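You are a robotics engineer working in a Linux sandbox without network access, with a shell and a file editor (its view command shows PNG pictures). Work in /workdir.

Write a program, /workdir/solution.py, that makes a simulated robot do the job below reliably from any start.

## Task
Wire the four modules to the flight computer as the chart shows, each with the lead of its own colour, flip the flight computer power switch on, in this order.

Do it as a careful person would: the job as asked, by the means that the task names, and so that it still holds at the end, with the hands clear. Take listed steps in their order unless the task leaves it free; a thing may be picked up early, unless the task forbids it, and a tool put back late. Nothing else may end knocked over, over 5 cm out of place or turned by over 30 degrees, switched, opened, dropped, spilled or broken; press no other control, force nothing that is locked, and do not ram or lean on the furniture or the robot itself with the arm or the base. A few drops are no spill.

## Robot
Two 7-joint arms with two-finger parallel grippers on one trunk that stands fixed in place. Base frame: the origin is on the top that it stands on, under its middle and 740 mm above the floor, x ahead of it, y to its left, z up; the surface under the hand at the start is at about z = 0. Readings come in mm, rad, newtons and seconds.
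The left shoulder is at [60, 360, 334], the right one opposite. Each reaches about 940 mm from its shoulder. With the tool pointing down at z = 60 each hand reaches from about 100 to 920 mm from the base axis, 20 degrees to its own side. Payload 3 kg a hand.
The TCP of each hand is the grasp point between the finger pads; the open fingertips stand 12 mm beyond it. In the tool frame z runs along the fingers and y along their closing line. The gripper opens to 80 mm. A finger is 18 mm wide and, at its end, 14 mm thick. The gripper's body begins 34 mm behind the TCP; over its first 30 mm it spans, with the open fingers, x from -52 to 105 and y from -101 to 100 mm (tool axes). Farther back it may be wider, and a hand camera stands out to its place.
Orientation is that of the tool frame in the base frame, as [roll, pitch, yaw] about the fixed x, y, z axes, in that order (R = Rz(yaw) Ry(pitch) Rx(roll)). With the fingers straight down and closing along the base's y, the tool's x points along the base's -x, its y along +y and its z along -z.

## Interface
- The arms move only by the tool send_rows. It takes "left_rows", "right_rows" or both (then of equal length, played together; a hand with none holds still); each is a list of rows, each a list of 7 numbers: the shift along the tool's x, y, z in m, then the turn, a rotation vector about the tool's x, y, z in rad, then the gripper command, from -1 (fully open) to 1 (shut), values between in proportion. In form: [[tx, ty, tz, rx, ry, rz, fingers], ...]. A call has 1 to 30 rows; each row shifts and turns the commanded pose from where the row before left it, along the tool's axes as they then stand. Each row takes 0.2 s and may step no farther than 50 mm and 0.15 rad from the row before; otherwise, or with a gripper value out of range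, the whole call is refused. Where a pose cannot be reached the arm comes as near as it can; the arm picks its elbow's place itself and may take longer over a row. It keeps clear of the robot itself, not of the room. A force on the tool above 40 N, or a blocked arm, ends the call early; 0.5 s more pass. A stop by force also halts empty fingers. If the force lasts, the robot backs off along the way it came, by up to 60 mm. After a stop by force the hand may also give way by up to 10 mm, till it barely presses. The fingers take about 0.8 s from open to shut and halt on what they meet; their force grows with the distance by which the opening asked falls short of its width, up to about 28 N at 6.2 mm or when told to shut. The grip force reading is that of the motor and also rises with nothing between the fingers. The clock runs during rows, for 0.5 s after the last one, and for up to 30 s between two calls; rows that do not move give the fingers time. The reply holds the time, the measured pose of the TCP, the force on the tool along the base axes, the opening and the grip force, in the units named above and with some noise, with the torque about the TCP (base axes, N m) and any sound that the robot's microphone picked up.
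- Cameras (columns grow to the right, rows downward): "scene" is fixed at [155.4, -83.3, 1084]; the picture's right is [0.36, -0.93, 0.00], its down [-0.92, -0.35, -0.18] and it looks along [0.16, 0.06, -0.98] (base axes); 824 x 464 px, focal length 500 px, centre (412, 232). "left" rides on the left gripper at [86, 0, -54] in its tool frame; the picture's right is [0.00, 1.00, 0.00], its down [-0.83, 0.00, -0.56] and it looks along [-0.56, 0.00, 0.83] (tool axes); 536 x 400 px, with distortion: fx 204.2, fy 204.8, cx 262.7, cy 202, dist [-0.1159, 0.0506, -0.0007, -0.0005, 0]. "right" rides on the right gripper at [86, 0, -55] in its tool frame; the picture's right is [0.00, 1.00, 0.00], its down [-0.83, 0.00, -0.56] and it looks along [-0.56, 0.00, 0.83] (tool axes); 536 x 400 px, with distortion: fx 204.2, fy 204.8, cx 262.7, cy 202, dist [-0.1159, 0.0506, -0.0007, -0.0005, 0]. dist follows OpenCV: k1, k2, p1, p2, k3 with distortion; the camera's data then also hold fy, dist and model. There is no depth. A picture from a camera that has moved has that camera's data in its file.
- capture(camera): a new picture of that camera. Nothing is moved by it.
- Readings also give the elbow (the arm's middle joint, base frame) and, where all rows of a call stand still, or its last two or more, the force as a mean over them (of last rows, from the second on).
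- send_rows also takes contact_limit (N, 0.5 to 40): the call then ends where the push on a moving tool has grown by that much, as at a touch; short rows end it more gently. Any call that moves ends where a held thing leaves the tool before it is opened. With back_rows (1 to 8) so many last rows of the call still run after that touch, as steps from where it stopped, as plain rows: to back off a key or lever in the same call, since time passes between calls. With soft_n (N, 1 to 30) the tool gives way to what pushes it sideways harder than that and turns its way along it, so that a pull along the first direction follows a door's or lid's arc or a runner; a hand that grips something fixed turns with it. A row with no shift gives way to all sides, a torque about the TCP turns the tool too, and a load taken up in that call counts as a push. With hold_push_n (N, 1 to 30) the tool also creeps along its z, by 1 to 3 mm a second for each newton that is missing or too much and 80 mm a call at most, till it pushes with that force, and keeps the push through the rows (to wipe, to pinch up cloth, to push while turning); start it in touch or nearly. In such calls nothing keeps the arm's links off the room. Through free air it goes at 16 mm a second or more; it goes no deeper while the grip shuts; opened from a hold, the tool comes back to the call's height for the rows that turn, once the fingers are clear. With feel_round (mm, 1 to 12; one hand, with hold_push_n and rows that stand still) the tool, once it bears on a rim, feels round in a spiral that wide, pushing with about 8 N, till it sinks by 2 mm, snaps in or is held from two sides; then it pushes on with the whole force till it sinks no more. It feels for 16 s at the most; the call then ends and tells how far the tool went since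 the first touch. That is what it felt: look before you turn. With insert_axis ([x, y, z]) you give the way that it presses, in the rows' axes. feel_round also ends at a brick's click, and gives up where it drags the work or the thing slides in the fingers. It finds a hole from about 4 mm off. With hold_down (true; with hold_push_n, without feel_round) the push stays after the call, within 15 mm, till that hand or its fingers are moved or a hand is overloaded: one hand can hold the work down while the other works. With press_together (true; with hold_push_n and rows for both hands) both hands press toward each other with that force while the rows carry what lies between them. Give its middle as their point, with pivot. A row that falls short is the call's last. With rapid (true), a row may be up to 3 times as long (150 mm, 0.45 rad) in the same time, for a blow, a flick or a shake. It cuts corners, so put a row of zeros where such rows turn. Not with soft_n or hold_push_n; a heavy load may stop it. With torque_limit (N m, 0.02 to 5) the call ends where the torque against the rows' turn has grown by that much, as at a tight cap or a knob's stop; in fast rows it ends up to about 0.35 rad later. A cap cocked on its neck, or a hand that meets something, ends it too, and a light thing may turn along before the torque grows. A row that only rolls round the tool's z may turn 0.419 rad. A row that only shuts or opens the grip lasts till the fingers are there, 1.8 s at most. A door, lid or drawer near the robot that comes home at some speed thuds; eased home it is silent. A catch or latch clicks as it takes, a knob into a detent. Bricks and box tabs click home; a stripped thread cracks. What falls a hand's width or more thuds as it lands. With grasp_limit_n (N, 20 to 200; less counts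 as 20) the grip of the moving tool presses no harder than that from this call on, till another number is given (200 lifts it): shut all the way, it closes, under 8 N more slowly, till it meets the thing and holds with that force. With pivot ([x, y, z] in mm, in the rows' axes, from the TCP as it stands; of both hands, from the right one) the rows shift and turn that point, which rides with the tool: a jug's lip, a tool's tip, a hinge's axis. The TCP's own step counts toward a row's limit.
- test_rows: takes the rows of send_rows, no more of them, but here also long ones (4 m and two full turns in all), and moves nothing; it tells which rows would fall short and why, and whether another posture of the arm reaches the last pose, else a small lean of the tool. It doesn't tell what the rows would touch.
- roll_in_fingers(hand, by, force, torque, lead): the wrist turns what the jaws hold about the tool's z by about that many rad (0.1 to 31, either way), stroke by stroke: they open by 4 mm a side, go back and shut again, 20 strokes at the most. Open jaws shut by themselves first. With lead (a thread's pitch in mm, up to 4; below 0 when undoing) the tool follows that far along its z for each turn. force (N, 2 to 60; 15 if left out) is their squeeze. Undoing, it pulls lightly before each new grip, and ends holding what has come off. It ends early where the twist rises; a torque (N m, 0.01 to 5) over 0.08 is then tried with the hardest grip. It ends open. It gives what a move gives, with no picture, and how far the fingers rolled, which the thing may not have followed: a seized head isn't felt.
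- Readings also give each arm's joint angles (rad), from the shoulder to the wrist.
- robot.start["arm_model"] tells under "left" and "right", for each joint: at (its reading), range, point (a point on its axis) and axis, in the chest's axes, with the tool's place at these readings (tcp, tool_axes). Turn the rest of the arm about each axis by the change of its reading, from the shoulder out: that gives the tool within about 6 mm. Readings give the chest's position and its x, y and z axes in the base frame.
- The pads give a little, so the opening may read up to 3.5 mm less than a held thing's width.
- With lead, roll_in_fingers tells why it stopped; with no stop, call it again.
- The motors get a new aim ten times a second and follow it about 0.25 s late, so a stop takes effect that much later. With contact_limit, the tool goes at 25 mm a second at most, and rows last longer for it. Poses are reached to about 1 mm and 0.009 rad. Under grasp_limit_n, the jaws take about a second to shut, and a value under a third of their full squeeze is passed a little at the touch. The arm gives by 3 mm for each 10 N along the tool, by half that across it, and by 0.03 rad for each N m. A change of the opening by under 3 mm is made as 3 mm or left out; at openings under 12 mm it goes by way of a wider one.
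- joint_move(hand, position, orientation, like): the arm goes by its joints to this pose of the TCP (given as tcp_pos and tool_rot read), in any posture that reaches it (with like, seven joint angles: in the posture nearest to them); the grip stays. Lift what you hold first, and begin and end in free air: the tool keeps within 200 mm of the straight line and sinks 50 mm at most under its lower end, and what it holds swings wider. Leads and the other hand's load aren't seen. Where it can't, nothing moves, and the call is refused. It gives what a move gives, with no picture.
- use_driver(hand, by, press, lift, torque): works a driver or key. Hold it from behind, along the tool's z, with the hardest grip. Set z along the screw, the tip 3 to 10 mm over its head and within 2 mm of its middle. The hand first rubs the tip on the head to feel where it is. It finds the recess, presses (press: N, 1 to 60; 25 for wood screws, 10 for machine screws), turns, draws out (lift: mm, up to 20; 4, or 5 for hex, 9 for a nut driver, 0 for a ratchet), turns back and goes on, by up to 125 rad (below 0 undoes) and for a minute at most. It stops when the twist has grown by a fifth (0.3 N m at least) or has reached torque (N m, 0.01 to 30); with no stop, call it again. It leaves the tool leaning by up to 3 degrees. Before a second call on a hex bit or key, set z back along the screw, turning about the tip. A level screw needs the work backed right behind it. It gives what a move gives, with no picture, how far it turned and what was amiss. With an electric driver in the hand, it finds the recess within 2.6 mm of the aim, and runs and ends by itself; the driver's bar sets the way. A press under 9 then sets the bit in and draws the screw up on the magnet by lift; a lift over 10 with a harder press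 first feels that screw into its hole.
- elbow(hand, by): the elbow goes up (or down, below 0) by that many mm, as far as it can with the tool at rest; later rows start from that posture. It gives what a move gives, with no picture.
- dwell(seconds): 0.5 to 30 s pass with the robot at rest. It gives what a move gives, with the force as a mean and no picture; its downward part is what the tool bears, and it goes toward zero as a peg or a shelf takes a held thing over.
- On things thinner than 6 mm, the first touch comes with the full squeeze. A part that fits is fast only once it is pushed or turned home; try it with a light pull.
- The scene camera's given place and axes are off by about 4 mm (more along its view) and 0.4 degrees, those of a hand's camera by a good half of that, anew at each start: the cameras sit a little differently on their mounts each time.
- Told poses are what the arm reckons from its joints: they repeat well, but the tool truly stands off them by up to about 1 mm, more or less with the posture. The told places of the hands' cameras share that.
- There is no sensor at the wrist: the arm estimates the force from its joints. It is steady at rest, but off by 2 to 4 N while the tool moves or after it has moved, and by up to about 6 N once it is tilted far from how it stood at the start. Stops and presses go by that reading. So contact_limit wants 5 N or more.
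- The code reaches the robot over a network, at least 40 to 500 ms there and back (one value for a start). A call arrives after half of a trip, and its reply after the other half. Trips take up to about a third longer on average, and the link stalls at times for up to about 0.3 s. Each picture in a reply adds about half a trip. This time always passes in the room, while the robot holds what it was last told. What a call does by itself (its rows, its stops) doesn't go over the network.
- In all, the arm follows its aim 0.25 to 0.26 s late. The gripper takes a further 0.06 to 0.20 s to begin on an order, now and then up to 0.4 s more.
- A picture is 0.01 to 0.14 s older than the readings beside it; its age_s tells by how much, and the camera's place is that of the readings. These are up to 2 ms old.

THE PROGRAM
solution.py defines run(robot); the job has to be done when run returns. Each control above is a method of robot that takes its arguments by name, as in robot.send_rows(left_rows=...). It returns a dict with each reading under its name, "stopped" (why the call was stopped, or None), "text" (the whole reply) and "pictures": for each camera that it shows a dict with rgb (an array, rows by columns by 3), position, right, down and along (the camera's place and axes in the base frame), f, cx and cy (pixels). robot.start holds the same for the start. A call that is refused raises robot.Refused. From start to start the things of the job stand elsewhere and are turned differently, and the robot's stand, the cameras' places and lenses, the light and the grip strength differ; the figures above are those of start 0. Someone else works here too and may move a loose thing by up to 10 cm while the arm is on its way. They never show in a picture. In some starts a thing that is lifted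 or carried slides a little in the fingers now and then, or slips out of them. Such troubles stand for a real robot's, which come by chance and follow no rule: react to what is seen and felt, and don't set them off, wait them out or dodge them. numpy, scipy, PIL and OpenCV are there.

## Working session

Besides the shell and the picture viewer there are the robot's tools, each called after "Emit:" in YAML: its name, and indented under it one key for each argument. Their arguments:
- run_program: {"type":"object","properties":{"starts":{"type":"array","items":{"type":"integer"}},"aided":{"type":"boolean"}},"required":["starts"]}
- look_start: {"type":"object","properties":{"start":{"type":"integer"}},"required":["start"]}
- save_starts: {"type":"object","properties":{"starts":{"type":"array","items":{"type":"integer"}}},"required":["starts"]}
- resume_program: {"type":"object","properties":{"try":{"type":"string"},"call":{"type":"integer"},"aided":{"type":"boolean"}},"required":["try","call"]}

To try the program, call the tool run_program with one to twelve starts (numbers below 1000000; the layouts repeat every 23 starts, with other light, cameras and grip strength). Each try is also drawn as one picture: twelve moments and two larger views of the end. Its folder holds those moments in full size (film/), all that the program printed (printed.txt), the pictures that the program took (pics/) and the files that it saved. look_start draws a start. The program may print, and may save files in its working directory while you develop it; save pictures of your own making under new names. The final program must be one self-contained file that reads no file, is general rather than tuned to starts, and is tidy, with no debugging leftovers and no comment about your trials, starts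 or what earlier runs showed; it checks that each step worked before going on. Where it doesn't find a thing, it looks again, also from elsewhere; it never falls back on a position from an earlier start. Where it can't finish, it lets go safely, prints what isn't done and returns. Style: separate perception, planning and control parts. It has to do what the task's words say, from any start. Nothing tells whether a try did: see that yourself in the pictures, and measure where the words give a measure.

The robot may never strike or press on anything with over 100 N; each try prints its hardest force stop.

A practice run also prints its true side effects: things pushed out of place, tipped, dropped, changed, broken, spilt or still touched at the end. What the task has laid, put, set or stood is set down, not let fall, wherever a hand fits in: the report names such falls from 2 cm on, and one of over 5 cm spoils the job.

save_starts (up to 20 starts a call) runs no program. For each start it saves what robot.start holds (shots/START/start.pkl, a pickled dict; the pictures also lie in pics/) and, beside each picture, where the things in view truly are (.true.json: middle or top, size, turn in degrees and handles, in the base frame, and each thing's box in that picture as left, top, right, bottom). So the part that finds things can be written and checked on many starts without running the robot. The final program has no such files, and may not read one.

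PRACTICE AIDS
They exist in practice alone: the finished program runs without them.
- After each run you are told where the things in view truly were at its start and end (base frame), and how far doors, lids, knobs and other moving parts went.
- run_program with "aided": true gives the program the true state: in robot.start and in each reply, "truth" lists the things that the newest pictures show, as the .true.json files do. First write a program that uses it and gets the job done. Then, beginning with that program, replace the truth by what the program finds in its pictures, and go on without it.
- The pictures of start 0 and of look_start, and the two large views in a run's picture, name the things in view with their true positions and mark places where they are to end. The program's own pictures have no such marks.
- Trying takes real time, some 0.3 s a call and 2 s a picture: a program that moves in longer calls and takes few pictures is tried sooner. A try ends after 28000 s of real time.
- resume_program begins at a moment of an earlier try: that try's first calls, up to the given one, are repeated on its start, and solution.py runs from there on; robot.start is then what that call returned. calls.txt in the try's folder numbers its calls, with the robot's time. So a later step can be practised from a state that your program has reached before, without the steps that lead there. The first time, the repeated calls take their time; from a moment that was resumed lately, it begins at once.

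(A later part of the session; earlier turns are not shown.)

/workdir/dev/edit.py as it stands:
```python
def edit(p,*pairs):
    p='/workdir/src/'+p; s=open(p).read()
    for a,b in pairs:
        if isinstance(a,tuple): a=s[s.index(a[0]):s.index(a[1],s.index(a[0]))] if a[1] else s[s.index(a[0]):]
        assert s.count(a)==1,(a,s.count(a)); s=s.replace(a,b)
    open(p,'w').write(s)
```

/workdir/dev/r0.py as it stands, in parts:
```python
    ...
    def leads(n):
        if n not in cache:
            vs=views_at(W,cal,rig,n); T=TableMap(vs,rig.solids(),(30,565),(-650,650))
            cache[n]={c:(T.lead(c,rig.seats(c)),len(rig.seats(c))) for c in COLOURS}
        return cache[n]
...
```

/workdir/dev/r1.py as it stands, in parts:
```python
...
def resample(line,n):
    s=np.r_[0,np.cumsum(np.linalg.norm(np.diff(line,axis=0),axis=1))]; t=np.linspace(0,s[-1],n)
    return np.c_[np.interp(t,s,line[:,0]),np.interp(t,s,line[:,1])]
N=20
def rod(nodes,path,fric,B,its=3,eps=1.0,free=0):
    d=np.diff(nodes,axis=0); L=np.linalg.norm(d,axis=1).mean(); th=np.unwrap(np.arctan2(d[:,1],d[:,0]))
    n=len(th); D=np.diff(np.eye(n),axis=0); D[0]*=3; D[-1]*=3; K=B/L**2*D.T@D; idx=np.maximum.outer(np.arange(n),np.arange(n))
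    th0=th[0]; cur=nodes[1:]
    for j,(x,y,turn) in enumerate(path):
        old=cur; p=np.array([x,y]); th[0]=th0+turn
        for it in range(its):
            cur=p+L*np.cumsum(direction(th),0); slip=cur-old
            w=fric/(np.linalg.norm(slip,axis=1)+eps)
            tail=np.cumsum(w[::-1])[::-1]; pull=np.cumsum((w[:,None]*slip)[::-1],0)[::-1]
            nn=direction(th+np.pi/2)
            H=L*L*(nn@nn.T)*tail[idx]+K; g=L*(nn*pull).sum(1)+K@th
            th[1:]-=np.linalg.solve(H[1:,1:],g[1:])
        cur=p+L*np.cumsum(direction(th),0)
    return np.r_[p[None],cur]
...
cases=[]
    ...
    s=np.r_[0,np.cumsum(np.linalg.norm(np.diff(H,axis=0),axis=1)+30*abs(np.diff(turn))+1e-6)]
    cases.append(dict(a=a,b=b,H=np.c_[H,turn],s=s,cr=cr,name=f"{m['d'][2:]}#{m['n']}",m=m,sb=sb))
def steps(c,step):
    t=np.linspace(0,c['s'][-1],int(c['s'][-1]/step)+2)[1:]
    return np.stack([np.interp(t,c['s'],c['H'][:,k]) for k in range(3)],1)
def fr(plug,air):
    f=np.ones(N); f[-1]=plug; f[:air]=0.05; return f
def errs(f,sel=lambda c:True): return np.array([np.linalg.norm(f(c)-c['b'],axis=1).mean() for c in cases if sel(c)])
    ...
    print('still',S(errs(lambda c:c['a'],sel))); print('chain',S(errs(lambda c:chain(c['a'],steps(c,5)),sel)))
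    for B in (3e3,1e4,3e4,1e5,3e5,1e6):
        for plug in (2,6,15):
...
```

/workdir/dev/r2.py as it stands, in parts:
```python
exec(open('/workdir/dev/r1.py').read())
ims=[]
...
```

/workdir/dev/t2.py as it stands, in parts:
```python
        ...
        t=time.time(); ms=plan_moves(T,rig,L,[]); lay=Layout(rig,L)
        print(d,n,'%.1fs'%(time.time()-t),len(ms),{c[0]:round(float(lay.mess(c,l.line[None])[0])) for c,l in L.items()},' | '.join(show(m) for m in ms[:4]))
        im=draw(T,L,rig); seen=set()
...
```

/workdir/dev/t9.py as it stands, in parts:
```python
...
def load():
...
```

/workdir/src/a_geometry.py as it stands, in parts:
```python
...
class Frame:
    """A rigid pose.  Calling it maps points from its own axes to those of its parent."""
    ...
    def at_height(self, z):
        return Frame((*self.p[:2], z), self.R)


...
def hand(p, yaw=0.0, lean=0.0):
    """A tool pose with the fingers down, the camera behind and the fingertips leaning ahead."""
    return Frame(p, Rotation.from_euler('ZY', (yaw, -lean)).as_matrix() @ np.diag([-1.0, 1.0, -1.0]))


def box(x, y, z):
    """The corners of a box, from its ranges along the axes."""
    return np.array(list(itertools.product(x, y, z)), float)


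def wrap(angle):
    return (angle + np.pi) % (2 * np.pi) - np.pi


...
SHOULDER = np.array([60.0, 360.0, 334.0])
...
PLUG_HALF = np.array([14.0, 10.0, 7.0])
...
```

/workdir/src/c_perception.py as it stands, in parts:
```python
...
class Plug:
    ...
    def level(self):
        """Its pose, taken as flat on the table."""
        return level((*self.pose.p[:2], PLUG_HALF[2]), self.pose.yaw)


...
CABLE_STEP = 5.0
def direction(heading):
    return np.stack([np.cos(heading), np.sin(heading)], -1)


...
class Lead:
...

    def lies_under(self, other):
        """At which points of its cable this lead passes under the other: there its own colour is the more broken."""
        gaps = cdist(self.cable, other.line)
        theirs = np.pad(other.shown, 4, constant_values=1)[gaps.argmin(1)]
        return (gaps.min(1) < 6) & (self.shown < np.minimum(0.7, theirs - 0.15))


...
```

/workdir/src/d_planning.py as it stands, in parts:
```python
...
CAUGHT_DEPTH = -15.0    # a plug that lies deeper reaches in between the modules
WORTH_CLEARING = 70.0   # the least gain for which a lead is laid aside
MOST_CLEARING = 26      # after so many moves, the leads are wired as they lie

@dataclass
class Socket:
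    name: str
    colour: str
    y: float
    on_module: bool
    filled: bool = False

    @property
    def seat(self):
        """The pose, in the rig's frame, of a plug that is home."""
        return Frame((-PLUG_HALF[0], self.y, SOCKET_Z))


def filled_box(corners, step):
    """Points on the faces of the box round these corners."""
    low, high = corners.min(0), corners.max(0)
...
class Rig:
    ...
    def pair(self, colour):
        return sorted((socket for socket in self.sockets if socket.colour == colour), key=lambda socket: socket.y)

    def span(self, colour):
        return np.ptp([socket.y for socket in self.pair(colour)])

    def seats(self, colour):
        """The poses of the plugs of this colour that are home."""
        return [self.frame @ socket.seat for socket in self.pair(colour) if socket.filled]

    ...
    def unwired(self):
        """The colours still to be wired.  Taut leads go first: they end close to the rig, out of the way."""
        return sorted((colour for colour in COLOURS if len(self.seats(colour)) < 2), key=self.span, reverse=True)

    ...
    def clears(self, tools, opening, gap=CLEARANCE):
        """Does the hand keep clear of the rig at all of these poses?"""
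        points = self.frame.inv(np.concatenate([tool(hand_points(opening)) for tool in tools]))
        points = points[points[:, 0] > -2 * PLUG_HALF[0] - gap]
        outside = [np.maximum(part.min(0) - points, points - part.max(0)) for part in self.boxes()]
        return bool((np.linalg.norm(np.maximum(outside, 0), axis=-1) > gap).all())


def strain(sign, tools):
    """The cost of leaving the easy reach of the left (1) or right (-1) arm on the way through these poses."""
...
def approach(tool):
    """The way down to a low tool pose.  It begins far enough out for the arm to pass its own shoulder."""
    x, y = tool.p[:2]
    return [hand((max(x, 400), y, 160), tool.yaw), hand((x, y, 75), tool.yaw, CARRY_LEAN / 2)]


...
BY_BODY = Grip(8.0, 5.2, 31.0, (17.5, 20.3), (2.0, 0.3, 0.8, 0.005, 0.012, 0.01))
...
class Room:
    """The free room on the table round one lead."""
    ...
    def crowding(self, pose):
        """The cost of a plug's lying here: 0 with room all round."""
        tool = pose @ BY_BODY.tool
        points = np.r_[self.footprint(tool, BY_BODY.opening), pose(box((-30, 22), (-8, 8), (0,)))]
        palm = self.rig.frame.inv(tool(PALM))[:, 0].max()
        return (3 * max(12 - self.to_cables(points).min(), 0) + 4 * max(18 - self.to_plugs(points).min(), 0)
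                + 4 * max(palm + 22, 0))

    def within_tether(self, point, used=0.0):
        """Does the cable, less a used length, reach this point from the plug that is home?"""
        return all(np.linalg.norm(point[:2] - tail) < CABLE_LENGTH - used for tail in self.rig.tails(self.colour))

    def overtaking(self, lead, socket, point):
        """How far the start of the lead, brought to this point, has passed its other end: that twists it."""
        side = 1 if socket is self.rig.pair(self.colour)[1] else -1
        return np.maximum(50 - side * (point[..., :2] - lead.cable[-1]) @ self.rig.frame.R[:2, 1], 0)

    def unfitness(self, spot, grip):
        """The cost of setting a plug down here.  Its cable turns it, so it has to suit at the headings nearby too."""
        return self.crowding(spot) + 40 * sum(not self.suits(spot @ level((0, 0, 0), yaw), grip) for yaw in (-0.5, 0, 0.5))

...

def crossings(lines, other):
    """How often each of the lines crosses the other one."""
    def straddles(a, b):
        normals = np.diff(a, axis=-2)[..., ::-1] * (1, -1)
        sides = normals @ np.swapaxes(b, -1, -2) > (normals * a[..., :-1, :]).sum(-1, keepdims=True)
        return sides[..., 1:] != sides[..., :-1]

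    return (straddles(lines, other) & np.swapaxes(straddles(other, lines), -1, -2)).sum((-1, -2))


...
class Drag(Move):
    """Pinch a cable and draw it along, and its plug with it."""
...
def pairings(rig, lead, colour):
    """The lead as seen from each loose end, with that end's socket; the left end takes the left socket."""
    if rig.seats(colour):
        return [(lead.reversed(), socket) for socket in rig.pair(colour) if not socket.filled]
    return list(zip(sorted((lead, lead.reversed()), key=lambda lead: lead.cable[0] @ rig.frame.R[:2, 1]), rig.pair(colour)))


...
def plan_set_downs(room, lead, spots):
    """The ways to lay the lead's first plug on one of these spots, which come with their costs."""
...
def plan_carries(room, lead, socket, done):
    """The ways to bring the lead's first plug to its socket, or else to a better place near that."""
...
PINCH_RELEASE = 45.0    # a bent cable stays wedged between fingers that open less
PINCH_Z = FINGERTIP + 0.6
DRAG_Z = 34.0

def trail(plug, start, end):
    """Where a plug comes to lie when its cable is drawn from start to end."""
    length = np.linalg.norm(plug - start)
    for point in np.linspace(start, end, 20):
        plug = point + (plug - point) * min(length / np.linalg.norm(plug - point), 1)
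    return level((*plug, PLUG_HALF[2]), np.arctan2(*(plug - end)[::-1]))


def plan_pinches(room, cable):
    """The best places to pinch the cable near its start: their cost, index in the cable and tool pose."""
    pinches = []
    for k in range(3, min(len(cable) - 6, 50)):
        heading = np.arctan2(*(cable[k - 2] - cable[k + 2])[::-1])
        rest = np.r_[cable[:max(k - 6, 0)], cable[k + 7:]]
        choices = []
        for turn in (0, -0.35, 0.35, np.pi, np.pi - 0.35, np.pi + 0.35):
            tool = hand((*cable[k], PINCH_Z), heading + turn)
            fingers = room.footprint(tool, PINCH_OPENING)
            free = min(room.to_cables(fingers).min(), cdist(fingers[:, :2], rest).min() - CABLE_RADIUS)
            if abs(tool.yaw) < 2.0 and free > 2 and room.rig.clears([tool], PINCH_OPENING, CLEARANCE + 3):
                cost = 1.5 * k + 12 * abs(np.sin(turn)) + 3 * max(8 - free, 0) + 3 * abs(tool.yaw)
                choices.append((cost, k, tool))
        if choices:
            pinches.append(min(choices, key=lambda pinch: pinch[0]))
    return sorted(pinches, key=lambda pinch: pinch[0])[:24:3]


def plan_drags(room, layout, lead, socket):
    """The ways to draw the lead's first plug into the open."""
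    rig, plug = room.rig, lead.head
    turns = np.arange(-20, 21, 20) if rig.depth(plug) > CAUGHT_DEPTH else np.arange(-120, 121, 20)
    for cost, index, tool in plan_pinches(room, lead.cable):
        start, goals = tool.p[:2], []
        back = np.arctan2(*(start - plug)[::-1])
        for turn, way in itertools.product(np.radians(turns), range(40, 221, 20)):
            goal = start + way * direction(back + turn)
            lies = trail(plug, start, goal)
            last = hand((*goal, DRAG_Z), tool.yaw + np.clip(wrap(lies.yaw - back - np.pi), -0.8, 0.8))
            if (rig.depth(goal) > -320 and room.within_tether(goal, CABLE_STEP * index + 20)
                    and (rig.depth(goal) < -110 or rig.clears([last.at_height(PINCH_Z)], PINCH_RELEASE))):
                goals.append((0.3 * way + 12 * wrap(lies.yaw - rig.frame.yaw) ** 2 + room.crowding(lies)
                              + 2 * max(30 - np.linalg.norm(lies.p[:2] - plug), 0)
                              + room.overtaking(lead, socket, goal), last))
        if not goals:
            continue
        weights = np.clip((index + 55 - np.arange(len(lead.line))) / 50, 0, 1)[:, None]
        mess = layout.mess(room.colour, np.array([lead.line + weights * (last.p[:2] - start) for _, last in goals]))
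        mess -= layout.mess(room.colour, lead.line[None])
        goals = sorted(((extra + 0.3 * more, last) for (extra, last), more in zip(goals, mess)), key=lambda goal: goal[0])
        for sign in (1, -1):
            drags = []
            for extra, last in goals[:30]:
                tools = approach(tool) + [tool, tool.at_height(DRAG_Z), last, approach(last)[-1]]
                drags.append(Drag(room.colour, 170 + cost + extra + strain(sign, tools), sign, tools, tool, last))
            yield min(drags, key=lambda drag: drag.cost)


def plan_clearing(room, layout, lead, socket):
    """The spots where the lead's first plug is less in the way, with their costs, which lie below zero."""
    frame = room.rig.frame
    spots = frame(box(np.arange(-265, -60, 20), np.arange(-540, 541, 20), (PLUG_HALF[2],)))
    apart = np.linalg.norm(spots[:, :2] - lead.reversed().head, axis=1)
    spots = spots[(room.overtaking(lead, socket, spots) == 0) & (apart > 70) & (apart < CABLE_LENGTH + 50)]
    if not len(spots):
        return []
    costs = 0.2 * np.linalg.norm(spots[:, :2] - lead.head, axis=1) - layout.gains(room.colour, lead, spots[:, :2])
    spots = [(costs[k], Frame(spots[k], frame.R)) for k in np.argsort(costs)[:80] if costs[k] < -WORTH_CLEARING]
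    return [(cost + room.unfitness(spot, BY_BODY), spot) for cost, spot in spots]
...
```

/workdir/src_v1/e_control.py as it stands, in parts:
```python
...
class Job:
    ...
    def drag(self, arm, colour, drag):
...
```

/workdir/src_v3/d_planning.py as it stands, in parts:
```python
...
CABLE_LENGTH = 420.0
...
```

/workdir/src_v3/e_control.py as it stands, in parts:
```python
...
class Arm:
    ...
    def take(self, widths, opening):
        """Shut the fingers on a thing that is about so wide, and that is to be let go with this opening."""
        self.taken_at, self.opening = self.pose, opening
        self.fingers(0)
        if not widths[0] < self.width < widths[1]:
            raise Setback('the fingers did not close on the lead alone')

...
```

View /workdir/v/a.png

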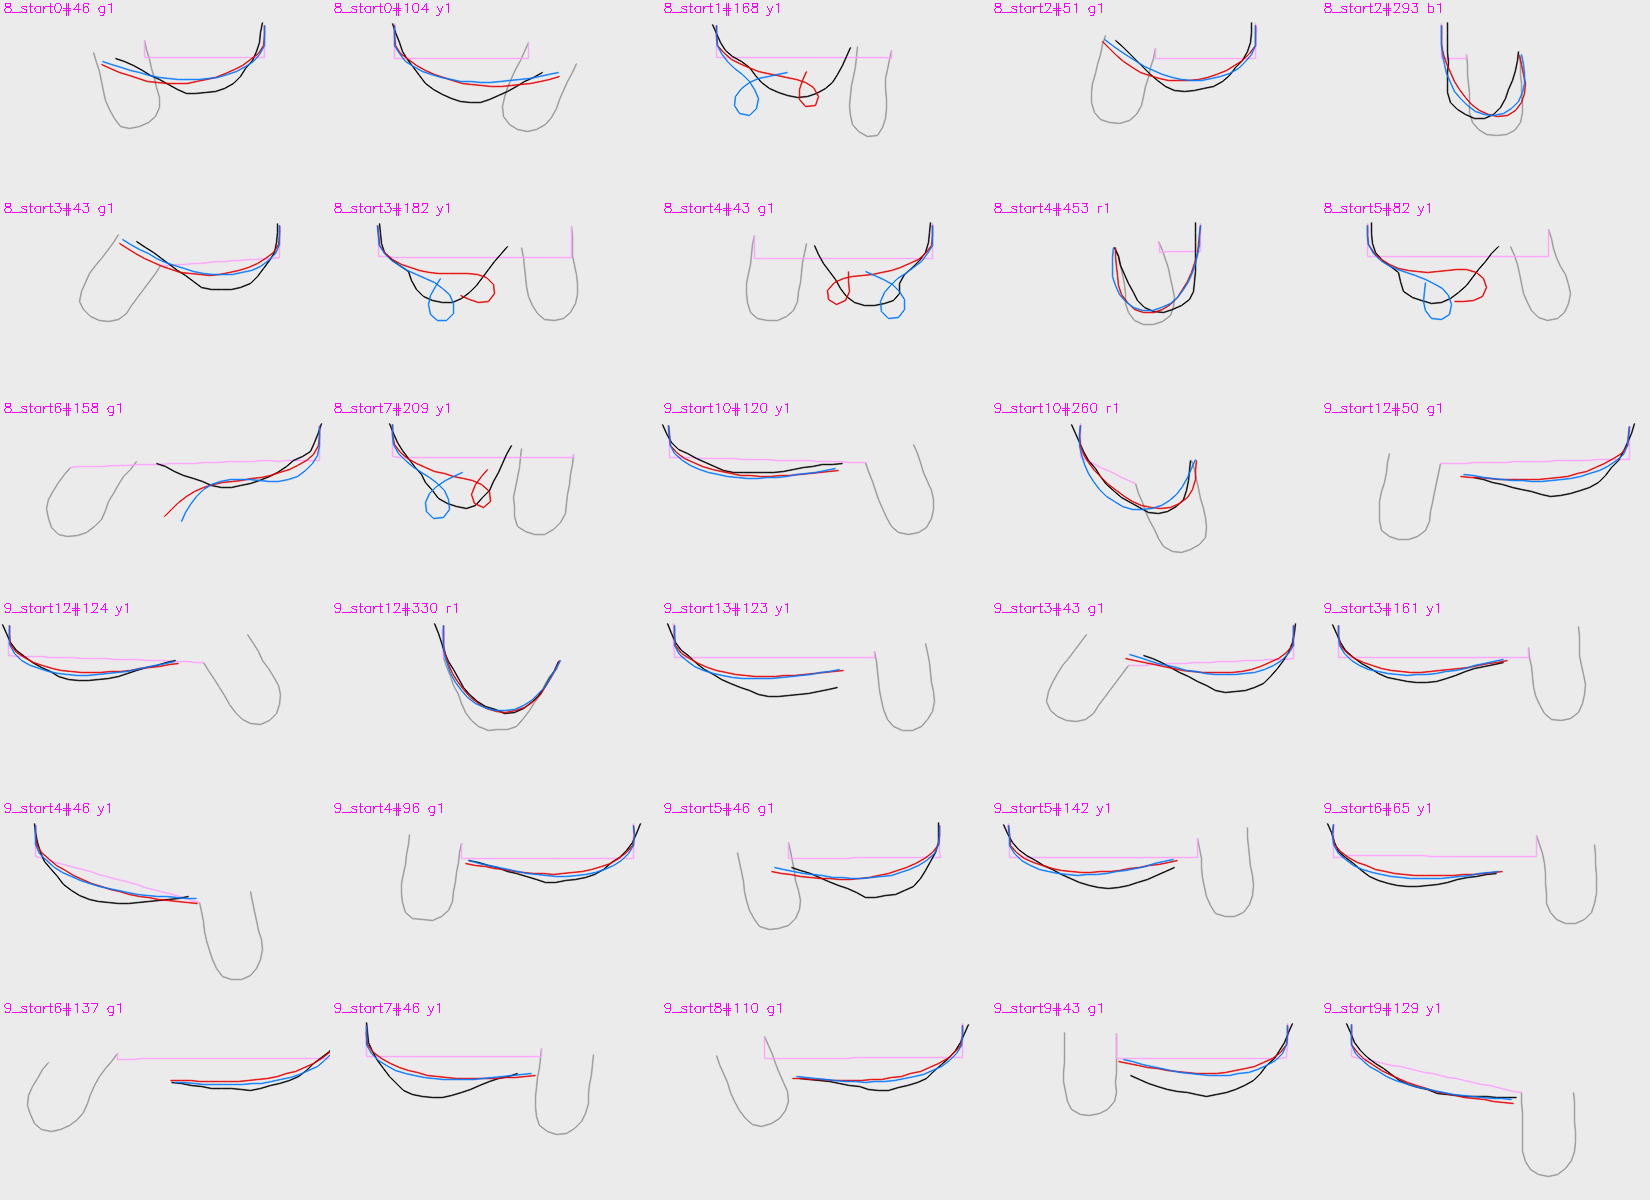

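```bash
cd /workdir && python3 - <<'EOF'
s=open('dev/r1.py').read()
s=s.replace("its=3,eps=1.0,free=0):","its=3,eps=1.0,rest=1.0):").replace("    th0=th[0]; cur=nodes[1:]","    th0=th[0]; cur=nodes[1:]; R=rest*th.copy()").replace("+K@th\n","+K@(th-R)\n")
s=s[:s.index("    for B in (3e3")]+'''    for rest in (0.5,0.75,1.0):
      for B in (1e5,3e5,1e6,3e6):
        print(rest,B,*[S(errs(lambda c:rod(c['a'],steps(c,15),fr(plug,2),B,rest=rest),sel)) for plug in (2,6,15)],sep=' | ')
'''
open('dev/r1.py','w').write(s)
EOF
python3 dev/r1.py
```

```text
62 31
still mean 280.5 med 315.9 p90 397.6
chain mean 49.3 med 51.1 p90 73.7
0.5 | 100000.0 | mean 25.5 med 25.3 p90 39.4 | mean 27.6 med 29.0 p90 41.3 | mean 31.4 med 32.0 p90 45.9
0.5 | 300000.0 | mean 24.8 med 19.1 p90 60.2 | mean 24.0 med 20.9 p90 43.4 | mean 28.1 med 28.9 p90 43.3
0.5 | 1000000.0 | mean 37.1 med 26.2 p90 93.6 | mean 30.8 med 20.0 p90 80.8 | mean 28.5 med 18.7 p90 62.8
0.5 | 3000000.0 | mean 73.8 med 57.2 p90 165.3 | mean 67.4 med 47.0 p90 170.3 | mean 51.6 med 32.5 p90 153.1
0.75 | 100000.0 | mean 24.4 med 24.4 p90 36.3 | mean 27.0 med 27.8 p90 40.8 | mean 31.0 med 32.6 p90 45.4
0.75 | 300000.0 | mean 22.8 med 17.4 p90 53.1 | mean 23.7 med 20.5 p90 42.6 | mean 27.3 med 27.5 p90 42.4
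0.75 | 1000000.0 | mean 41.5 med 31.7 p90 95.5 | mean 33.9 med 24.2 p90 82.5 | mean 27.9 med 17.6 p90 62.0
0.75 | 3000000.0 | mean 80.4 med 69.7 p90 164.4 | mean 70.9 med 59.9 p90 156.7 | mean 55.9 med 42.4 p90 139.2
1.0 | 100000.0 | mean 23.5 med 24.1 p90 35.3 | mean 26.6 med 27.2 p90 40.0 | mean 30.5 med 31.3 p90 44.8
1.0 | 300000.0 | mean 22.2 med 18.4 p90 47.1 | mean 22.9 med 19.5 p90 41.9 | mean 26.8 med 26.1 p90 42.6
1.0 | 1000000.0 | mean 47.2 med 39.7 p90 93.9 | mean 36.3 med 27.6 p90 79.1 | mean 27.7 med 18.8 p90 58.8
1.0 | 3000000.0 | mean 87.8 med 84.2 p90 156.4 | mean 78.2 med 73.5 p90 142.7 | mean 61.7 med 53.6 p90 124.0
```

```bash
cd /workdir && cat > dev/r3.py <<'EOF'
exec(open('/workdir/dev/r1.py').read())
def predict(knots, held, shifts, turns, anchored=False, ST=600., PLUG=4., STEPS=10, ITS=3):
    start = knots @ (1, 1j) * np.ones((len(shifts), 1))
    count = start.shape[1]
    follows = np.tril(np.ones((count, count - 1)), -1)
    bends = np.diff(np.eye(count + 1)[2:], axis=0)
    springs = ST * bends.T @ bends
    friction = np.r_[PLUG, np.ones(count - 2), PLUG]
    fixed = [held, held + 1] + anchored * [-2, -1]
    state, points, links = np.zeros((len(start), count + 1)), start, np.diff(start)
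    for share in np.linspace(0, 1, STEPS + 1)[1:]:
        aims = points.copy()
        aims[:, held] = start[:, held] + share * shifts @ (1, 1j)
        aims[:, held + 1] = aims[:, held] + np.diff(start)[:, held] * np.exp(1j * share * turns)
        for _ in range(ITS):
            weights = friction / (np.abs(points - aims) + 3)
            weights[:, fixed] = 100
            slopes = np.concatenate([np.broadcast_to((1, 1j), (*start.shape, 2)), 1j * links[:, None] * follows], -1)
            weighted = slopes.conj().swapaxes(1, 2) * weights[:, None]
            forces = (weighted @ (points - aims)[..., None]).real + springs @ state[..., None]
            state -= np.linalg.solve((weighted @ slopes).real + springs, forces)[..., 0]
            links = np.diff(start) * np.exp(1j * state[:, 2:])
            points = start[:, :1] + state[:, :2] @ ((1,), (1j,)) + links @ follows.T
    return np.stack([points.real, points.imag], -1)
def one(c,**kw):
    return predict(c['a'],0,(c['H'][-1,:2]-c['H'][0,:2])[None],c['H'][-1:,2],**kw)[0]
drags=[]
for m in M:
    (A,sa),(B,sb)=m['A'][m['c']],m['B'][m['c']]
    if not m['drag'] or A is None or B is None or sa!=sb or not(A['whole'] and B['whole']): continue
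    P=m['path']; a,b=resample(A['line'][2:-2],N+1),resample(B['line'][2:-2],N+1)
    if sa: a,b=a[::-1],b[::-1]
    elif np.linalg.norm(a-b,axis=1).mean()>np.linalg.norm(a-b[::-1],axis=1).mean(): b=b[::-1]
    k=min(np.linalg.norm((a[1:]+a[:-1])/2-P[0,:2],axis=1).argmin(),N-1)
    if not sa and k>N//2: a,b,k=a[::-1],b[::-1],N-1-k
    drags.append(dict(a=a,b=b,k=k,sh=P[-1,:2]-P[0,:2],turn=wrap(P[-1,3]-P[0,3]),sa=sa,name=f"{m['d'][2:]}#{m['n']}",m=m,H=P))
dr=lambda c,**kw:predict(c['a'],c['k'],c['sh'][None],np.array([c['turn']]),bool(c['sa']),**kw)[0]
if 'r3' in sys.argv[0]:
    S=lambda e:f'{e.mean():.1f}/{np.median(e):.1f}/{np.percentile(e,90):.0f}'
    print(len(drags),'still',S(np.array([np.linalg.norm(c['a'][0]-c['b'][0]) for c in drags])))
    for STEPS,ITS in ((10,3),(8,4),(16,2)):
      for ST in (600,1500,4000,10000):
        print(STEPS,ITS,ST,*[S(errs(lambda c:one(c,ST=ST,PLUG=p,STEPS=STEPS,ITS=ITS),lambda c:c['cr']==0))+' '+S(np.array([np.linalg.norm(dr(c,ST=ST,PLUG=p,STEPS=STEPS,ITS=ITS)[0]-c['b'][0]) for c in drags])) for p in (2,5,12)],sep=' | ')
    t=time.time(); predict(cases[0]['a'],0,np.random.randn(250,2)*100,np.zeros(250)); print(time.time()-t)
EOF
python3 dev/r3.py
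```

```text
77 still 59.4/55.2/96
10 | 3 | 600 | 49.4/55.3/73 13.3/11.8/24 | 51.4/58.6/72 13.0/12.1/24 | 56.0/60.3/82 12.8/12.1/24
10 | 3 | 1500 | 36.4/30.5/73 13.7/11.9/26 | 36.7/34.6/62 13.4/11.5/25 | 39.6/40.5/59 13.0/11.6/24
10 | 3 | 4000 | 36.4/27.4/85 14.3/12.4/27 | 31.7/21.8/67 13.9/11.9/26 | 30.5/26.2/59 13.6/11.7/26
10 | 3 | 10000 | 57.9/50.0/107 15.4/13.4/29 | 49.4/40.1/99 15.0/12.7/28 | 37.4/30.7/81 14.5/12.0/27
8 | 4 | 600 | 47.2/50.2/71 13.3/11.6/24 | 48.4/53.4/67 13.0/12.2/24 | 51.8/58.3/73 12.9/12.1/24
8 | 4 | 1500 | 39.4/35.6/75 13.7/11.8/26 | 40.3/40.5/63 13.4/11.5/25 | 44.8/52.4/63 13.0/11.6/24
8 | 4 | 4000 | 39.4/31.2/88 14.3/12.4/27 | 33.7/23.8/71 13.9/11.9/26 | 33.6/27.4/61 13.5/11.7/26
8 | 4 | 10000 | 64.3/58.0/115 15.4/13.4/29 | 56.2/47.2/114 15.0/13.2/28 | 42.6/35.5/95 14.5/12.0/27
16 | 2 | 600 | 55.9/64.8/79 13.4/12.2/25 | 57.4/67.1/79 13.1/11.9/24 | 60.1/68.6/85 12.8/12.2/24
16 | 2 | 1500 | 45.4/47.1/70 13.7/12.2/26 | 47.0/54.0/68 13.4/11.6/26 | 51.0/56.3/72 13.1/11.6/24
16 | 2 | 4000 | 36.2/28.0/78 14.3/12.4/27 | 35.7/32.0/65 14.0/11.9/26 | 39.7/40.9/62 13.6/12.0/26
16 | 2 | 10000 | 45.6/36.9/96 15.4/13.3/29 | 38.0/28.8/82 15.0/12.2/28 | 33.2/26.9/70 14.6/12.1/27
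0.07759284973144531
```

```bash
cd /workdir && cat > /tmp/e1.py <<'EOF'
exec(open('/workdir/dev/edit.py').read())
edit('c_perception.py',('''    def lies_under(self, other):''','''    @property
    def knots(self):
        """A few evenly spaced points from the middle of one plug to that of the other."""
        line = self.line[2:-2]
        way = np.r_[0, np.cumsum(np.linalg.norm(np.diff(line, axis=0), axis=1))]
        return np.transpose([np.interp(np.linspace(0, way[-1], 21), way, values) for values in line.T])

    def lies_under(self, other):'''))
edit('d_planning.py',
("key=self.span, reverse=True)","key=self.span, reverse=True)"),
("return np.ptp([socket.y for socket in self.pair(colour)])","return round(np.ptp([socket.y for socket in self.pair(colour)]), -1)"),
(("def crossings(lines, other):","@dataclass\nclass Move:"),'''def predict(knots, held, shifts, turns, anchored=False):
    """How a lead comes to lie when the link after the held knot is moved by each of these shifts and turns.

    The lead is taken as a chain with springy joints that slides with dry friction; points are complex numbers."""
    start = knots @ (1, 1j) * np.ones((len(shifts), 1))
    count = start.shape[1]
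    follows, bends = np.tril(np.ones((count, count - 1)), -1), np.diff(np.eye(count + 1)[2:], axis=0)
    springs, friction = 4000 * bends.T @ bends, np.r_[8, np.ones(count - 2), 8]
    state, points, links = np.zeros((len(start), count + 1)), start, np.diff(start)
    for share in np.linspace(0.1, 1, 10):
        aims = points.copy()
        aims[:, held] = start[:, held] + share * shifts @ (1, 1j)
        aims[:, held + 1] = aims[:, held] + np.diff(start)[:, held] * np.exp(1j * share * turns)
        for _ in range(3):
            weights = friction / (np.abs(points - aims) + 3)
            weights[:, [held, held + 1] + [-2, -1] * anchored] = 100
            slopes = np.concatenate([np.broadcast_to((1, 1j), (*start.shape, 2)), 1j * links[:, None] * follows], -1)
            weighted = slopes.conj().swapaxes(1, 2) * weights[:, None]
            forces = (weighted @ (points - aims)[..., None]).real + springs @ state[..., None]
            state -= np.linalg.solve((weighted @ slopes).real + springs, forces)[..., 0]
            links = np.diff(start) * np.exp(1j * state[:, 2:])
            points = start[:, :1] + state[:, :1] + 1j * state[:, 1:2] + links @ follows.T
    return np.stack([points.real, points.imag], -1)


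def heading(lines):
    """Which way the first plug of each line points."""
    nose = lines[..., 0, :] - lines[..., 1, :]
    return np.arctan2(nose[..., 1], nose[..., 0])


def remoteness(points):
    """How far points of the table lie outside of the rings in which the arms work with ease."""
    spans = np.linalg.norm(points[..., None, :] - SHOULDER[:2] * ((1, 1), (1, -1)), axis=-1)
    return np.maximum(np.abs(spans - 510) - 190, 0).min(-1)


def crossings(lines, other):
    """How often each of the lines crosses the other one."""
    def straddles(a, b):
        normals = np.diff(a, axis=-2)[..., ::-1] * (1, -1)
        sides = normals @ np.swapaxes(b, -1, -2) > (normals * a[..., :-1, :]).sum(-1, keepdims=True)
        return sides[..., 1:] != sides[..., :-1]

    return (straddles(lines, other) & np.swapaxes(straddles(other, lines), -1, -2)).sum((-1, -2))


class Layout:
    """How the loose leads, given in the order of their wiring, are in each other's way.

    A lead that is pulled from under another takes that along or pulls its plugs out.  So the leads are
    first laid apart, the uppermost first, and none is left where an earlier one will come to lie."""
    MARGIN = 35.0

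    def __init__(self, rig, leads):
        self.rig, self.leads = rig, leads

    def sweep(self, colour):
        """The part of the table that a lead passes over as it is wired, as the half-planes that bound it."""
        low, high = (socket.y for socket in self.rig.pair(colour))
        sag, angles = 0.44 * np.sqrt(max(CABLE_LENGTH ** 2 - (high - low) ** 2, 0)), np.linspace(0, np.pi, 9)
        bow = np.c_[-38 - sag * np.sin(angles), (high + low + (high - low + 20) * np.cos(angles)) / 2, 0 * angles]
        corners = self.rig.frame(np.r_[bow, bow * (0, 1, 0)])[:, :2]
        return ConvexHull(np.r_[corners, self.leads[colour].line]).equations

    def awkwardness(self, lines):
        """The cost of each line's first half: near the table's edge, or with a plug that is hard to take."""
        frame = self.rig.frame
        local = (lines[:, :11] - frame.p[:2]) @ frame.R[:2, :2]
        to_cable = np.linalg.norm(lines[:, 4:, None] - lines[:, None, :2], axis=-1).min((1, 2))
        return (2 * np.maximum(np.abs(local[..., 1]) - 550, 0).max(1) + 0.5 * np.maximum(-340 - local[..., 0], 0).max(1)
                + 3 * np.clip(local[:, 0, 0] + 45, 0, 80) + 3 * np.maximum(40 - to_cable, 0) + 2 * remoteness(lines[:, 0])
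                + 80 * np.maximum(np.abs(wrap(heading(lines) - frame.yaw)) - 1, 0) ** 2)

    def mess(self, colour, lines):
        """The cost of this lead's lying along each of these lines of knots."""
        own, order = self.leads[colour], list(self.leads)
        cost, depth = self.awkwardness(lines) + self.awkwardness(lines[:, ::-1]), np.zeros(lines.shape[:2])
        for other_colour, other in self.leads.items():
            if other_colour != colour:
                count = crossings(lines, other.knots)
                passes_under = np.count_nonzero(np.diff(own.lies_under(other).astype(int), prepend=0) > 0)
                count = np.where(count < min(passes_under, 2), count + 2, count)
                nearness = np.maximum(25 - KDTree(other.line).query(lines)[0], 0)
                cost += 150 * count + 0.6 * nearness.sum(1) + 2 * nearness[:, [0, -1]].sum(1)
            if order.index(other_colour) < order.index(colour):
                planes = self.sweep(other_colour)
                depth = np.maximum(depth, self.MARGIN - (lines @ planes[:, :2].T + planes[:, 2]).max(-1))
        return cost + 3 * np.minimum(depth, 80).max(1) + 0.4 * depth.sum(1)

    def gains(self, colour, lead, lines):
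        """How much less of a mess the lead is along each of these lines; it is not to move where it lies under another."""
        under = np.any([lead.lies_under(other) & (c != colour) for c, other in self.leads.items()], axis=0)
        pinned = cdist(lead.cable[under], lead.knots).argmin(1)
        upset = np.linalg.norm(lines[:, pinned] - lead.knots[pinned], axis=-1).max(1, initial=0)
        return self.mess(colour, lead.knots[None]) - self.mess(colour, lines) - 8 * np.maximum(upset - 30, 0)

    def carried(self, lines, places):
        """The lines after their first plug has been set down at these places, pointing at the rig."""
        return predict(lines, 0, places - lines[..., 0, :], wrap(self.rig.frame.yaw - heading(lines)))


'''),
(("def trail(plug","def plan_pinches"),""),
("heading = np.arctan2(*(cable[k - 2] - cable[k + 2])[::-1])","along = heading(cable[[k - 2, k + 2]])"),
("hand((*cable[k], PINCH_Z), heading + turn)","hand((*cable[k], PINCH_Z), along + turn)"),
(("def plan_drags",None),'''def plan_drags(room, layout, lead, socket):
    """The ways to draw the lead's first plug into the open, each with its gain."""
    rig = room.rig
    turns = np.radians(np.arange(-20, 21, 20) if rig.depth(lead.head) > CAUGHT_DEPTH else np.arange(-120, 121, 20))
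    for cost, index, tool in plan_pinches(room, lead.cable):
        back, ends = heading(np.array([tool.p[:2], lead.head])), []
        for turn, way in itertools.product(turns, range(40, 221, 20)):
            goal = tool.p[:2] + way * direction(back + turn)
            last = hand((*goal, DRAG_Z), tool.yaw + np.clip(wrap(rig.frame.yaw - back - np.pi), -0.8, 0.8) * min(way / 100, 1))
            if (rig.depth(goal) > -320 and room.within_tether(goal, CABLE_STEP * index + 20)
                    and (rig.depth(goal) < -110 or rig.clears([last.at_height(PINCH_Z)], PINCH_RELEASE))):
                ends.append(last)
        if not ends:
            continue
        shifts, yaws = np.array([end.p - tool.p for end in ends])[:, :2], np.array([end.yaw for end in ends])
        held = np.linalg.norm(lead.knots[:-1] + lead.knots[1:] - 2 * tool.p[:2], axis=1).argmin()
        lines = predict(lead.knots, held, shifts, wrap(yaws - tool.yaw), bool(rig.seats(room.colour)))
        gains = layout.gains(room.colour, lead, lines)
        costs = (170 + cost + 0.3 * np.linalg.norm(shifts, axis=1) + room.overtaking(lead, socket, lines[:, 0])
                 + 12 * wrap(heading(lines) - rig.frame.yaw) ** 2 + 2 * np.maximum(30 - np.linalg.norm(lines[:, 0] - lead.head, axis=1), 0)
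                 + [room.crowding(level((*line[0], PLUG_HALF[2]), heading(line))) for line in lines])
        for sign in (1, -1):
            drags = []
            for k in np.argsort(costs - 0.3 * gains)[:30]:
                tools = approach(tool) + [tool, tool.at_height(DRAG_Z), ends[k], approach(ends[k])[-1]]
                drags.append((Drag(room.colour, costs[k] + strain(sign, tools), sign, tools, tool, ends[k]), gains[k]))
            yield min(drags, key=lambda drag: drag[0].cost - 0.3 * drag[1])


def plan_clearing(room, layout, lead, socket):
    """The spots where the lead's first plug is less in the way, maybe once the other is laid beside it; with their costs."""
    frame = room.rig.frame
    spots = frame(box(np.arange(-265, -60, 25), np.arange(-525, 526, 25), (PLUG_HALF[2],)))
    apart = np.linalg.norm(spots[:, :2] - lead.knots[-1], axis=1)
    spots = spots[(room.overtaking(lead, socket, spots) == 0) & (remoteness(spots[:, :2]) < 25) & (apart < CABLE_LENGTH + 50)]
    if not len(spots):
        return []
    lines = layout.carried(lead.knots, spots[:, :2])
    beside = spots[:, :2] - 110 * room.side(socket)
    gains, later = (layout.gains(room.colour, lead, some) for some in (lines, layout.carried(lines[:, ::-1], beside)[:, ::-1]))
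    shifts = spots[:, :2] - lead.head
    pushed = np.maximum(-shifts @ direction(heading(lead.knots)) - 50, 0)
    costs = 0.2 * np.linalg.norm(shifts, axis=1) + pushed - np.maximum(gains, 0.8 * later + 0.2 * gains - 100)
    spots = [(costs[k], Frame(spots[k], frame.R)) for k in np.argsort(costs)[:60] if costs[k] < -WORTH_CLEARING]
    return [(cost + room.unfitness(spot, BY_BODY), spot) for cost, spot in spots]


def plan_moves(table, rig, leads, done):
    """All moves that bring the job on, the best first; the leads come in the order of their wiring.

    Leads are laid apart before the first of them is wired.  A plug between the modules is drawn out before
    another move can jam it there.  Of two ends, one that need not pass the other is put in first."""
    layout, ranked = Layout(rig, leads), []
    for place, (colour, whole_lead) in enumerate(leads.items()):
        room, ends = Room(table, rig, colour), pairings(rig, whole_lead, colour)
        caught = [rig.depth(lead.head) > CAUGHT_DEPTH for lead, _ in ends]
        for (lead, socket), is_caught in zip(ends, caught):
            waits = 2000 * (any(caught) and not is_caught)
            clearing = len(done) < MOST_CLEARING and len(ends) == 2 and lead.whole
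            spots = plan_clearing(room, layout, lead, socket) if clearing else []
            set_downs = list(plan_set_downs(room, lead, spots))
            ranked += [(move.cost - 500 + waits, move) for move in set_downs if move.cost < 100 + WORTH_CLEARING]
            barred = 0 if set_downs else -min((cost for cost, _ in spots), default=0)
            drags = list(plan_drags(room, layout, lead, socket)) if place == 0 or clearing else []
            for move, gain in drags:
                if clearing and (gain + 0.5 * barred > move.cost - 100 or is_caught):
                    ranked.append((move.cost - 500 - gain - 0.5 * barred + waits, move))
            if place == 0:
                waits += 600 * (room.overtaking(lead, socket, rig.frame(socket.seat.p)) > 0 and not is_caught)
                ranked += [(move.cost - 0.3 * min(gain, 0) + waits, move) for move, gain in drags]
                ranked += [(move.cost + waits, move) for move in plan_carries(room, lead, socket, done)]

    def repeats(move):
        return sum(type(old) is type(move) and np.linalg.norm(old.start.p - move.start.p) < 8 for old in done)

    return [move for _, move in sorted(ranked, key=lambda entry: entry[0] + 300 * repeats(entry[1]))]
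'''),
(("    def overtaking(","    def unfitness"),'''    def side(self, socket):
        """The direction from the lead's other socket to this one."""
        return self.rig.frame.R[:2, 1] * (1 if socket is self.rig.pair(self.colour)[1] else -1)

    def overtaking(self, lead, socket, point):
        """How far the start of the lead, brought to this point, has passed its other end: that twists it."""
        return np.maximum(50 - (point[..., :2] - lead.cable[-1]) @ self.side(socket), 0)

'''),
)
EOF
python3 /tmp/e1.py && sed -i 's/lay.mess(c,l.line\[None\])/lay.mess(c,l.knots[None])/' dev/t2.py && python3 dev/t2.py 019_start14:0 019_start7:0 019_start8:0 019_start11:0 019_start12:0 019_start5:0
```

```text
019_start14 40 5.8s 77 {'r': 354, 'b': 421, 'y': 1191, 'g': 893} g -50R [378, 245]/31 [364.0, 250.0] 8/0 | g -41R [378, 245]/31 [364.0, 250.0] 8/0.28 | g -36L [378, 245]/31 [364.0, 250.0] 8/0 | g 205R [344, 225]/31 drag [318.0, 255.0]
019_start7 40 5.8s 109 {'r': 335, 'b': 1263, 'y': 373, 'g': 1459} y -181L [387, -177]/-6 [290.0, -225.0] 8/0 | y -172L [387, -177]/-6 [290.0, -225.0] 8/-0.28 | y -172L [387, -177]/-6 [290.0, -225.0] 8/0.28 | y -158R [387, -177]/-6 [290.0, -225.0] 8/-0.28
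019_start8 40 4.7s 81 {'r': 53, 'b': 856, 'y': 136, 'g': 358} b 217L [395, -230]/2 drag [316.0, -243.0] | b 256R [395, -230]/2 drag [336.0, -240.0] | b 230L [350, -232]/3 drag [270.0, -226.0] | b 235L [335, -233]/-1 drag [255.0, -228.0]
019_start11 40 2.1s 57 {'b': 433, 'y': 701, 'g': 908} y 261L [386, -225]/-20 drag [186.0, -233.0] | y 262L [391, -227]/0 drag [191.0, -235.0] | y 266L [367, -219]/-17 drag [168.0, -226.0] | y 270L [353, -215]/-15 drag [153.0, -223.0]
019_start12 44 5.3s 103 {'r': 0, 'b': 319, 'y': 194, 'g': 188} b 244L [378, -106]/-13 drag [220.0, -86.0] | b 245R [305, -103]/24 drag [214.0, -61.0] | b 244L [305, -103]/24 drag [225.0, -96.0] | b 248L [364, -103]/-11 drag [205.0, -82.0]
019_start5 40 5.1s 115 {'r': 172, 'b': 626, 'y': 761, 'g': 602} y 270L [389, -276]/13 drag [174.0, -325.0] | y 273L [379, -278]/13 drag [164.0, -327.0] | y 265L [364, -282]/13 drag [189.0, -321.0] | y 267L [350, -285]/16 drag [194.0, -320.0]
```

View /workdir/v/a.png

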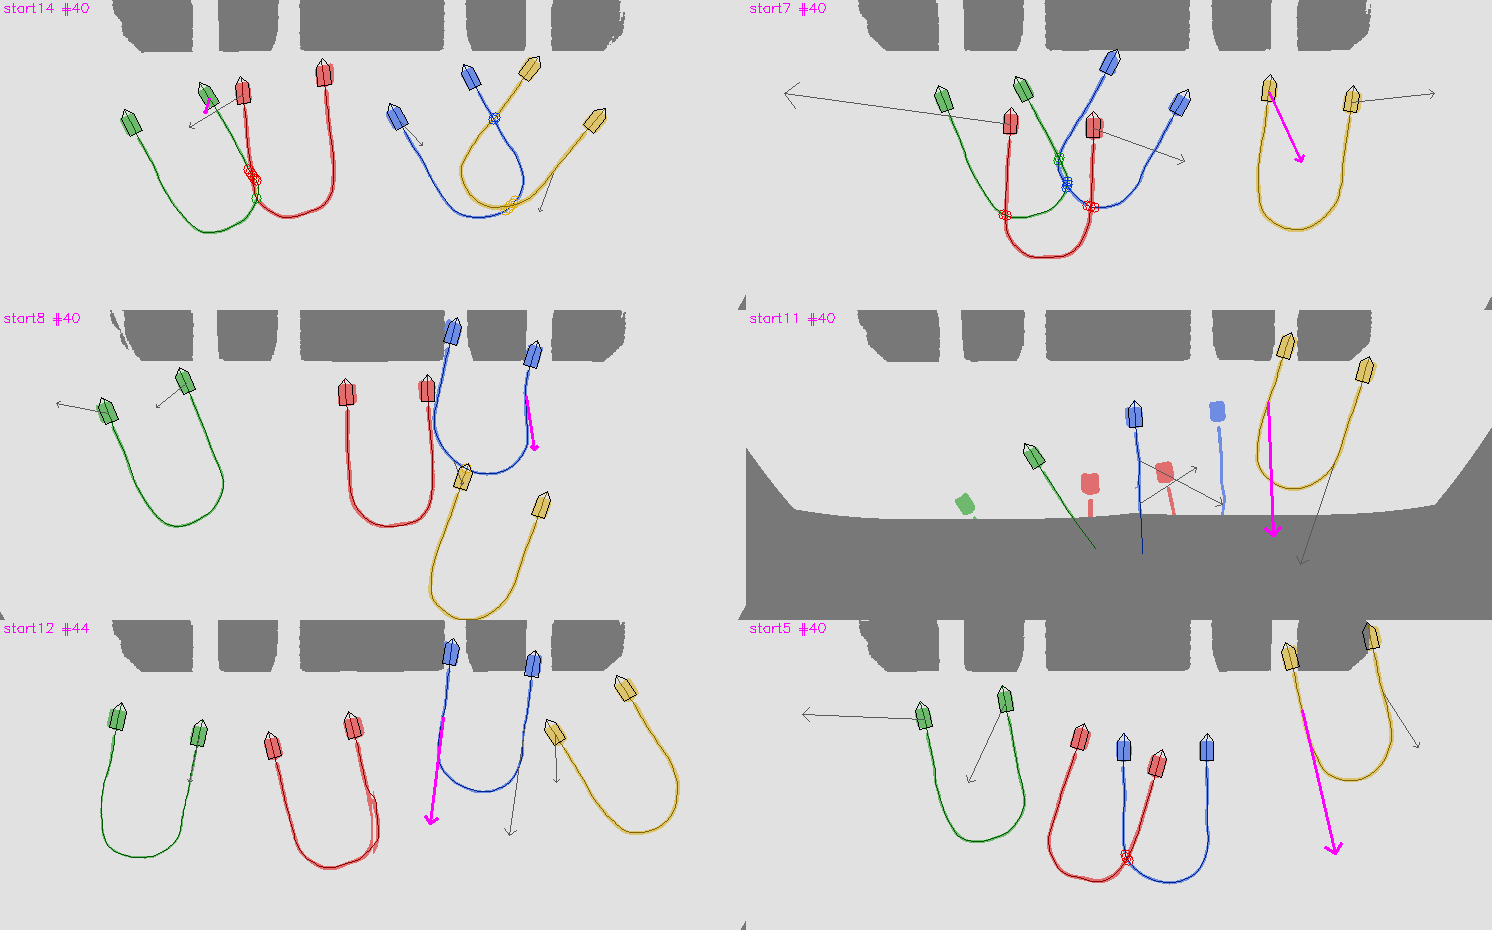

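```bash
cd /workdir && ls shots/15/pics; python3 - <<'EOF'
import json,glob
for f in sorted(glob.glob('/workdir/shots/15/pics/*scene*.true.json')):
    d=json.load(open(f))
    for t in (d if isinstance(d,list) else d.get('things',d)): print(str(t)[:230])
EOF
```

```text
000_left.json
000_left.png
000_left.true.json
000_right.json
000_right.png
000_right.true.json
000_scene.json
000_scene.png
000_scene.true.json
{'name': 'data lead', 'centre': [287.0, 88.0, 3.0], 'corners': [[228.0, 133.0, 2.0], [222.0, 49.0, 2.0], [384.0, 20.0, 7.0], [392.0, 143.0, 7.0]], 'top_z': 7.0, 'box': [212, 300, 332, 345]}
{'name': 'plug', 'centre': [414.0, 142.0, 7.0], 'size': [20.0, 14.0, 47.0], 'yaw': -94.0, 'tilt': 90, 'foot_top_z': [0.0, 14.0], 'box': [312, 293, 339, 305]}
{'name': 'plug', 'centre': [406.0, 18.0, 7.0], 'size': [20.0, 14.0, 47.0], 'yaw': -94.0, 'tilt': 90, 'foot_top_z': [0.0, 14.0], 'box': [332, 318, 361, 332]}
{'name': 'data lead', 'centre': [288.0, -203.0, 3.0], 'corners': [[376.0, -111.0, 7.0], [218.0, -185.0, 2.0], [242.0, -262.0, 2.0], [393.0, -234.0, 7.0]], 'top_z': 7.0, 'box': [255, 362, 406, 449]}
{'name': 'plug', 'centre': [397.0, -108.0, 7.0], 'size': [20.0, 14.0, 47.0], 'yaw': -82.0, 'tilt': 90, 'foot_top_z': [0.0, 14.0], 'box': [357, 350, 388, 368]}
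{'name': 'plug', 'centre': [414.0, -231.0, 7.0], 'size': [20.0, 14.0, 47.0], 'yaw': -82.0, 'tilt': 90, 'foot_top_z': [0.0, 14.0], 'box': [405, 386, 438, 406]}
{'name': 'data lead', 'centre': [212.0, 139.0, 4.0], 'corners': [[301.0, 218.0, 7.0], [141.0, 166.0, 2.0], [172.0, 78.0, 5.0], [323.0, 96.0, 7.0]], 'top_z': 7.0, 'box': [167, 294, 282, 340]}
{'name': 'plug', 'centre': [322.0, 222.0, 7.0], 'size': [20.0, 14.0, 47.0], 'yaw': -80.0, 'tilt': 90, 'foot_top_z': [0.0, 14.0], 'box': [251, 286, 277, 298]}
{'name': 'plug', 'centre': [344.0, 100.0, 7.0], 'size': [20.0, 14.0, 47.0], 'yaw': -80.0, 'tilt': 90, 'foot_top_z': [0.0, 14.0], 'box': [281, 307, 308, 321]}
{'name': 'data lead', 'centre': [193.0, -70.0, 3.0], 'corners': [[286.0, 3.0, 7.0], [137.0, -25.0, 2.0], [140.0, -123.0, 2.0], [301.0, -120.0, 7.0]], 'top_z': 7.0, 'box': [173, 342, 308, 411]}
{'name': 'plug', 'centre': [308.0, 6.0, 7.0], 'size': [20.0, 14.0, 47.0], 'yaw': -83.0, 'tilt': 90, 'foot_top_z': [0.0, 14.0], 'box': [274, 332, 304, 348]}
{'name': 'plug', 'centre': [322.0, -118.0, 7.0], 'size': [20.0, 14.0, 47.0], 'yaw': -83.0, 'tilt': 90, 'foot_top_z': [0.0, 14.0], 'box': [307, 363, 341, 382]}
{'name': 'flight computer power switch', 'centre': [497.0, -70.0, 72.0], 'handles': [[495.0, -70.0, 76.0]], 'moves': 'turns', 'axis': [0.0, 1.0, 0.0], 'pivot': [505.0, -70.0, 55.0], 'now': -0.0, 'shut_open': [0.0, 50.0], 'box': [4
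{'name': 'brushless motor', 'centre': [764.0, 262.0, 178.0], 'size': [54.0, 28.0, 36.0], 'yaw': 70.0, 'tilt': 0, 'foot_top_z': [160.0, 196.0]}
{'name': 'wiring chart', 'centre': [624.0, 0.0, 171.0], 'size': [420.0, 102.0, 341.0], 'yaw': -90.0, 'tilt': 0, 'foot_top_z': [0.0, 341.0], 'box': [393, 101, 583, 367]}
{'name': 'propeller', 'centre': [880.0, -210.0, 168.0], 'size': [200.0, 33.0, 16.0], 'yaw': -2.0, 'tilt': 0, 'foot_top_z': [160.0, 176.0], 'box': [632, 220, 732, 236]}
```

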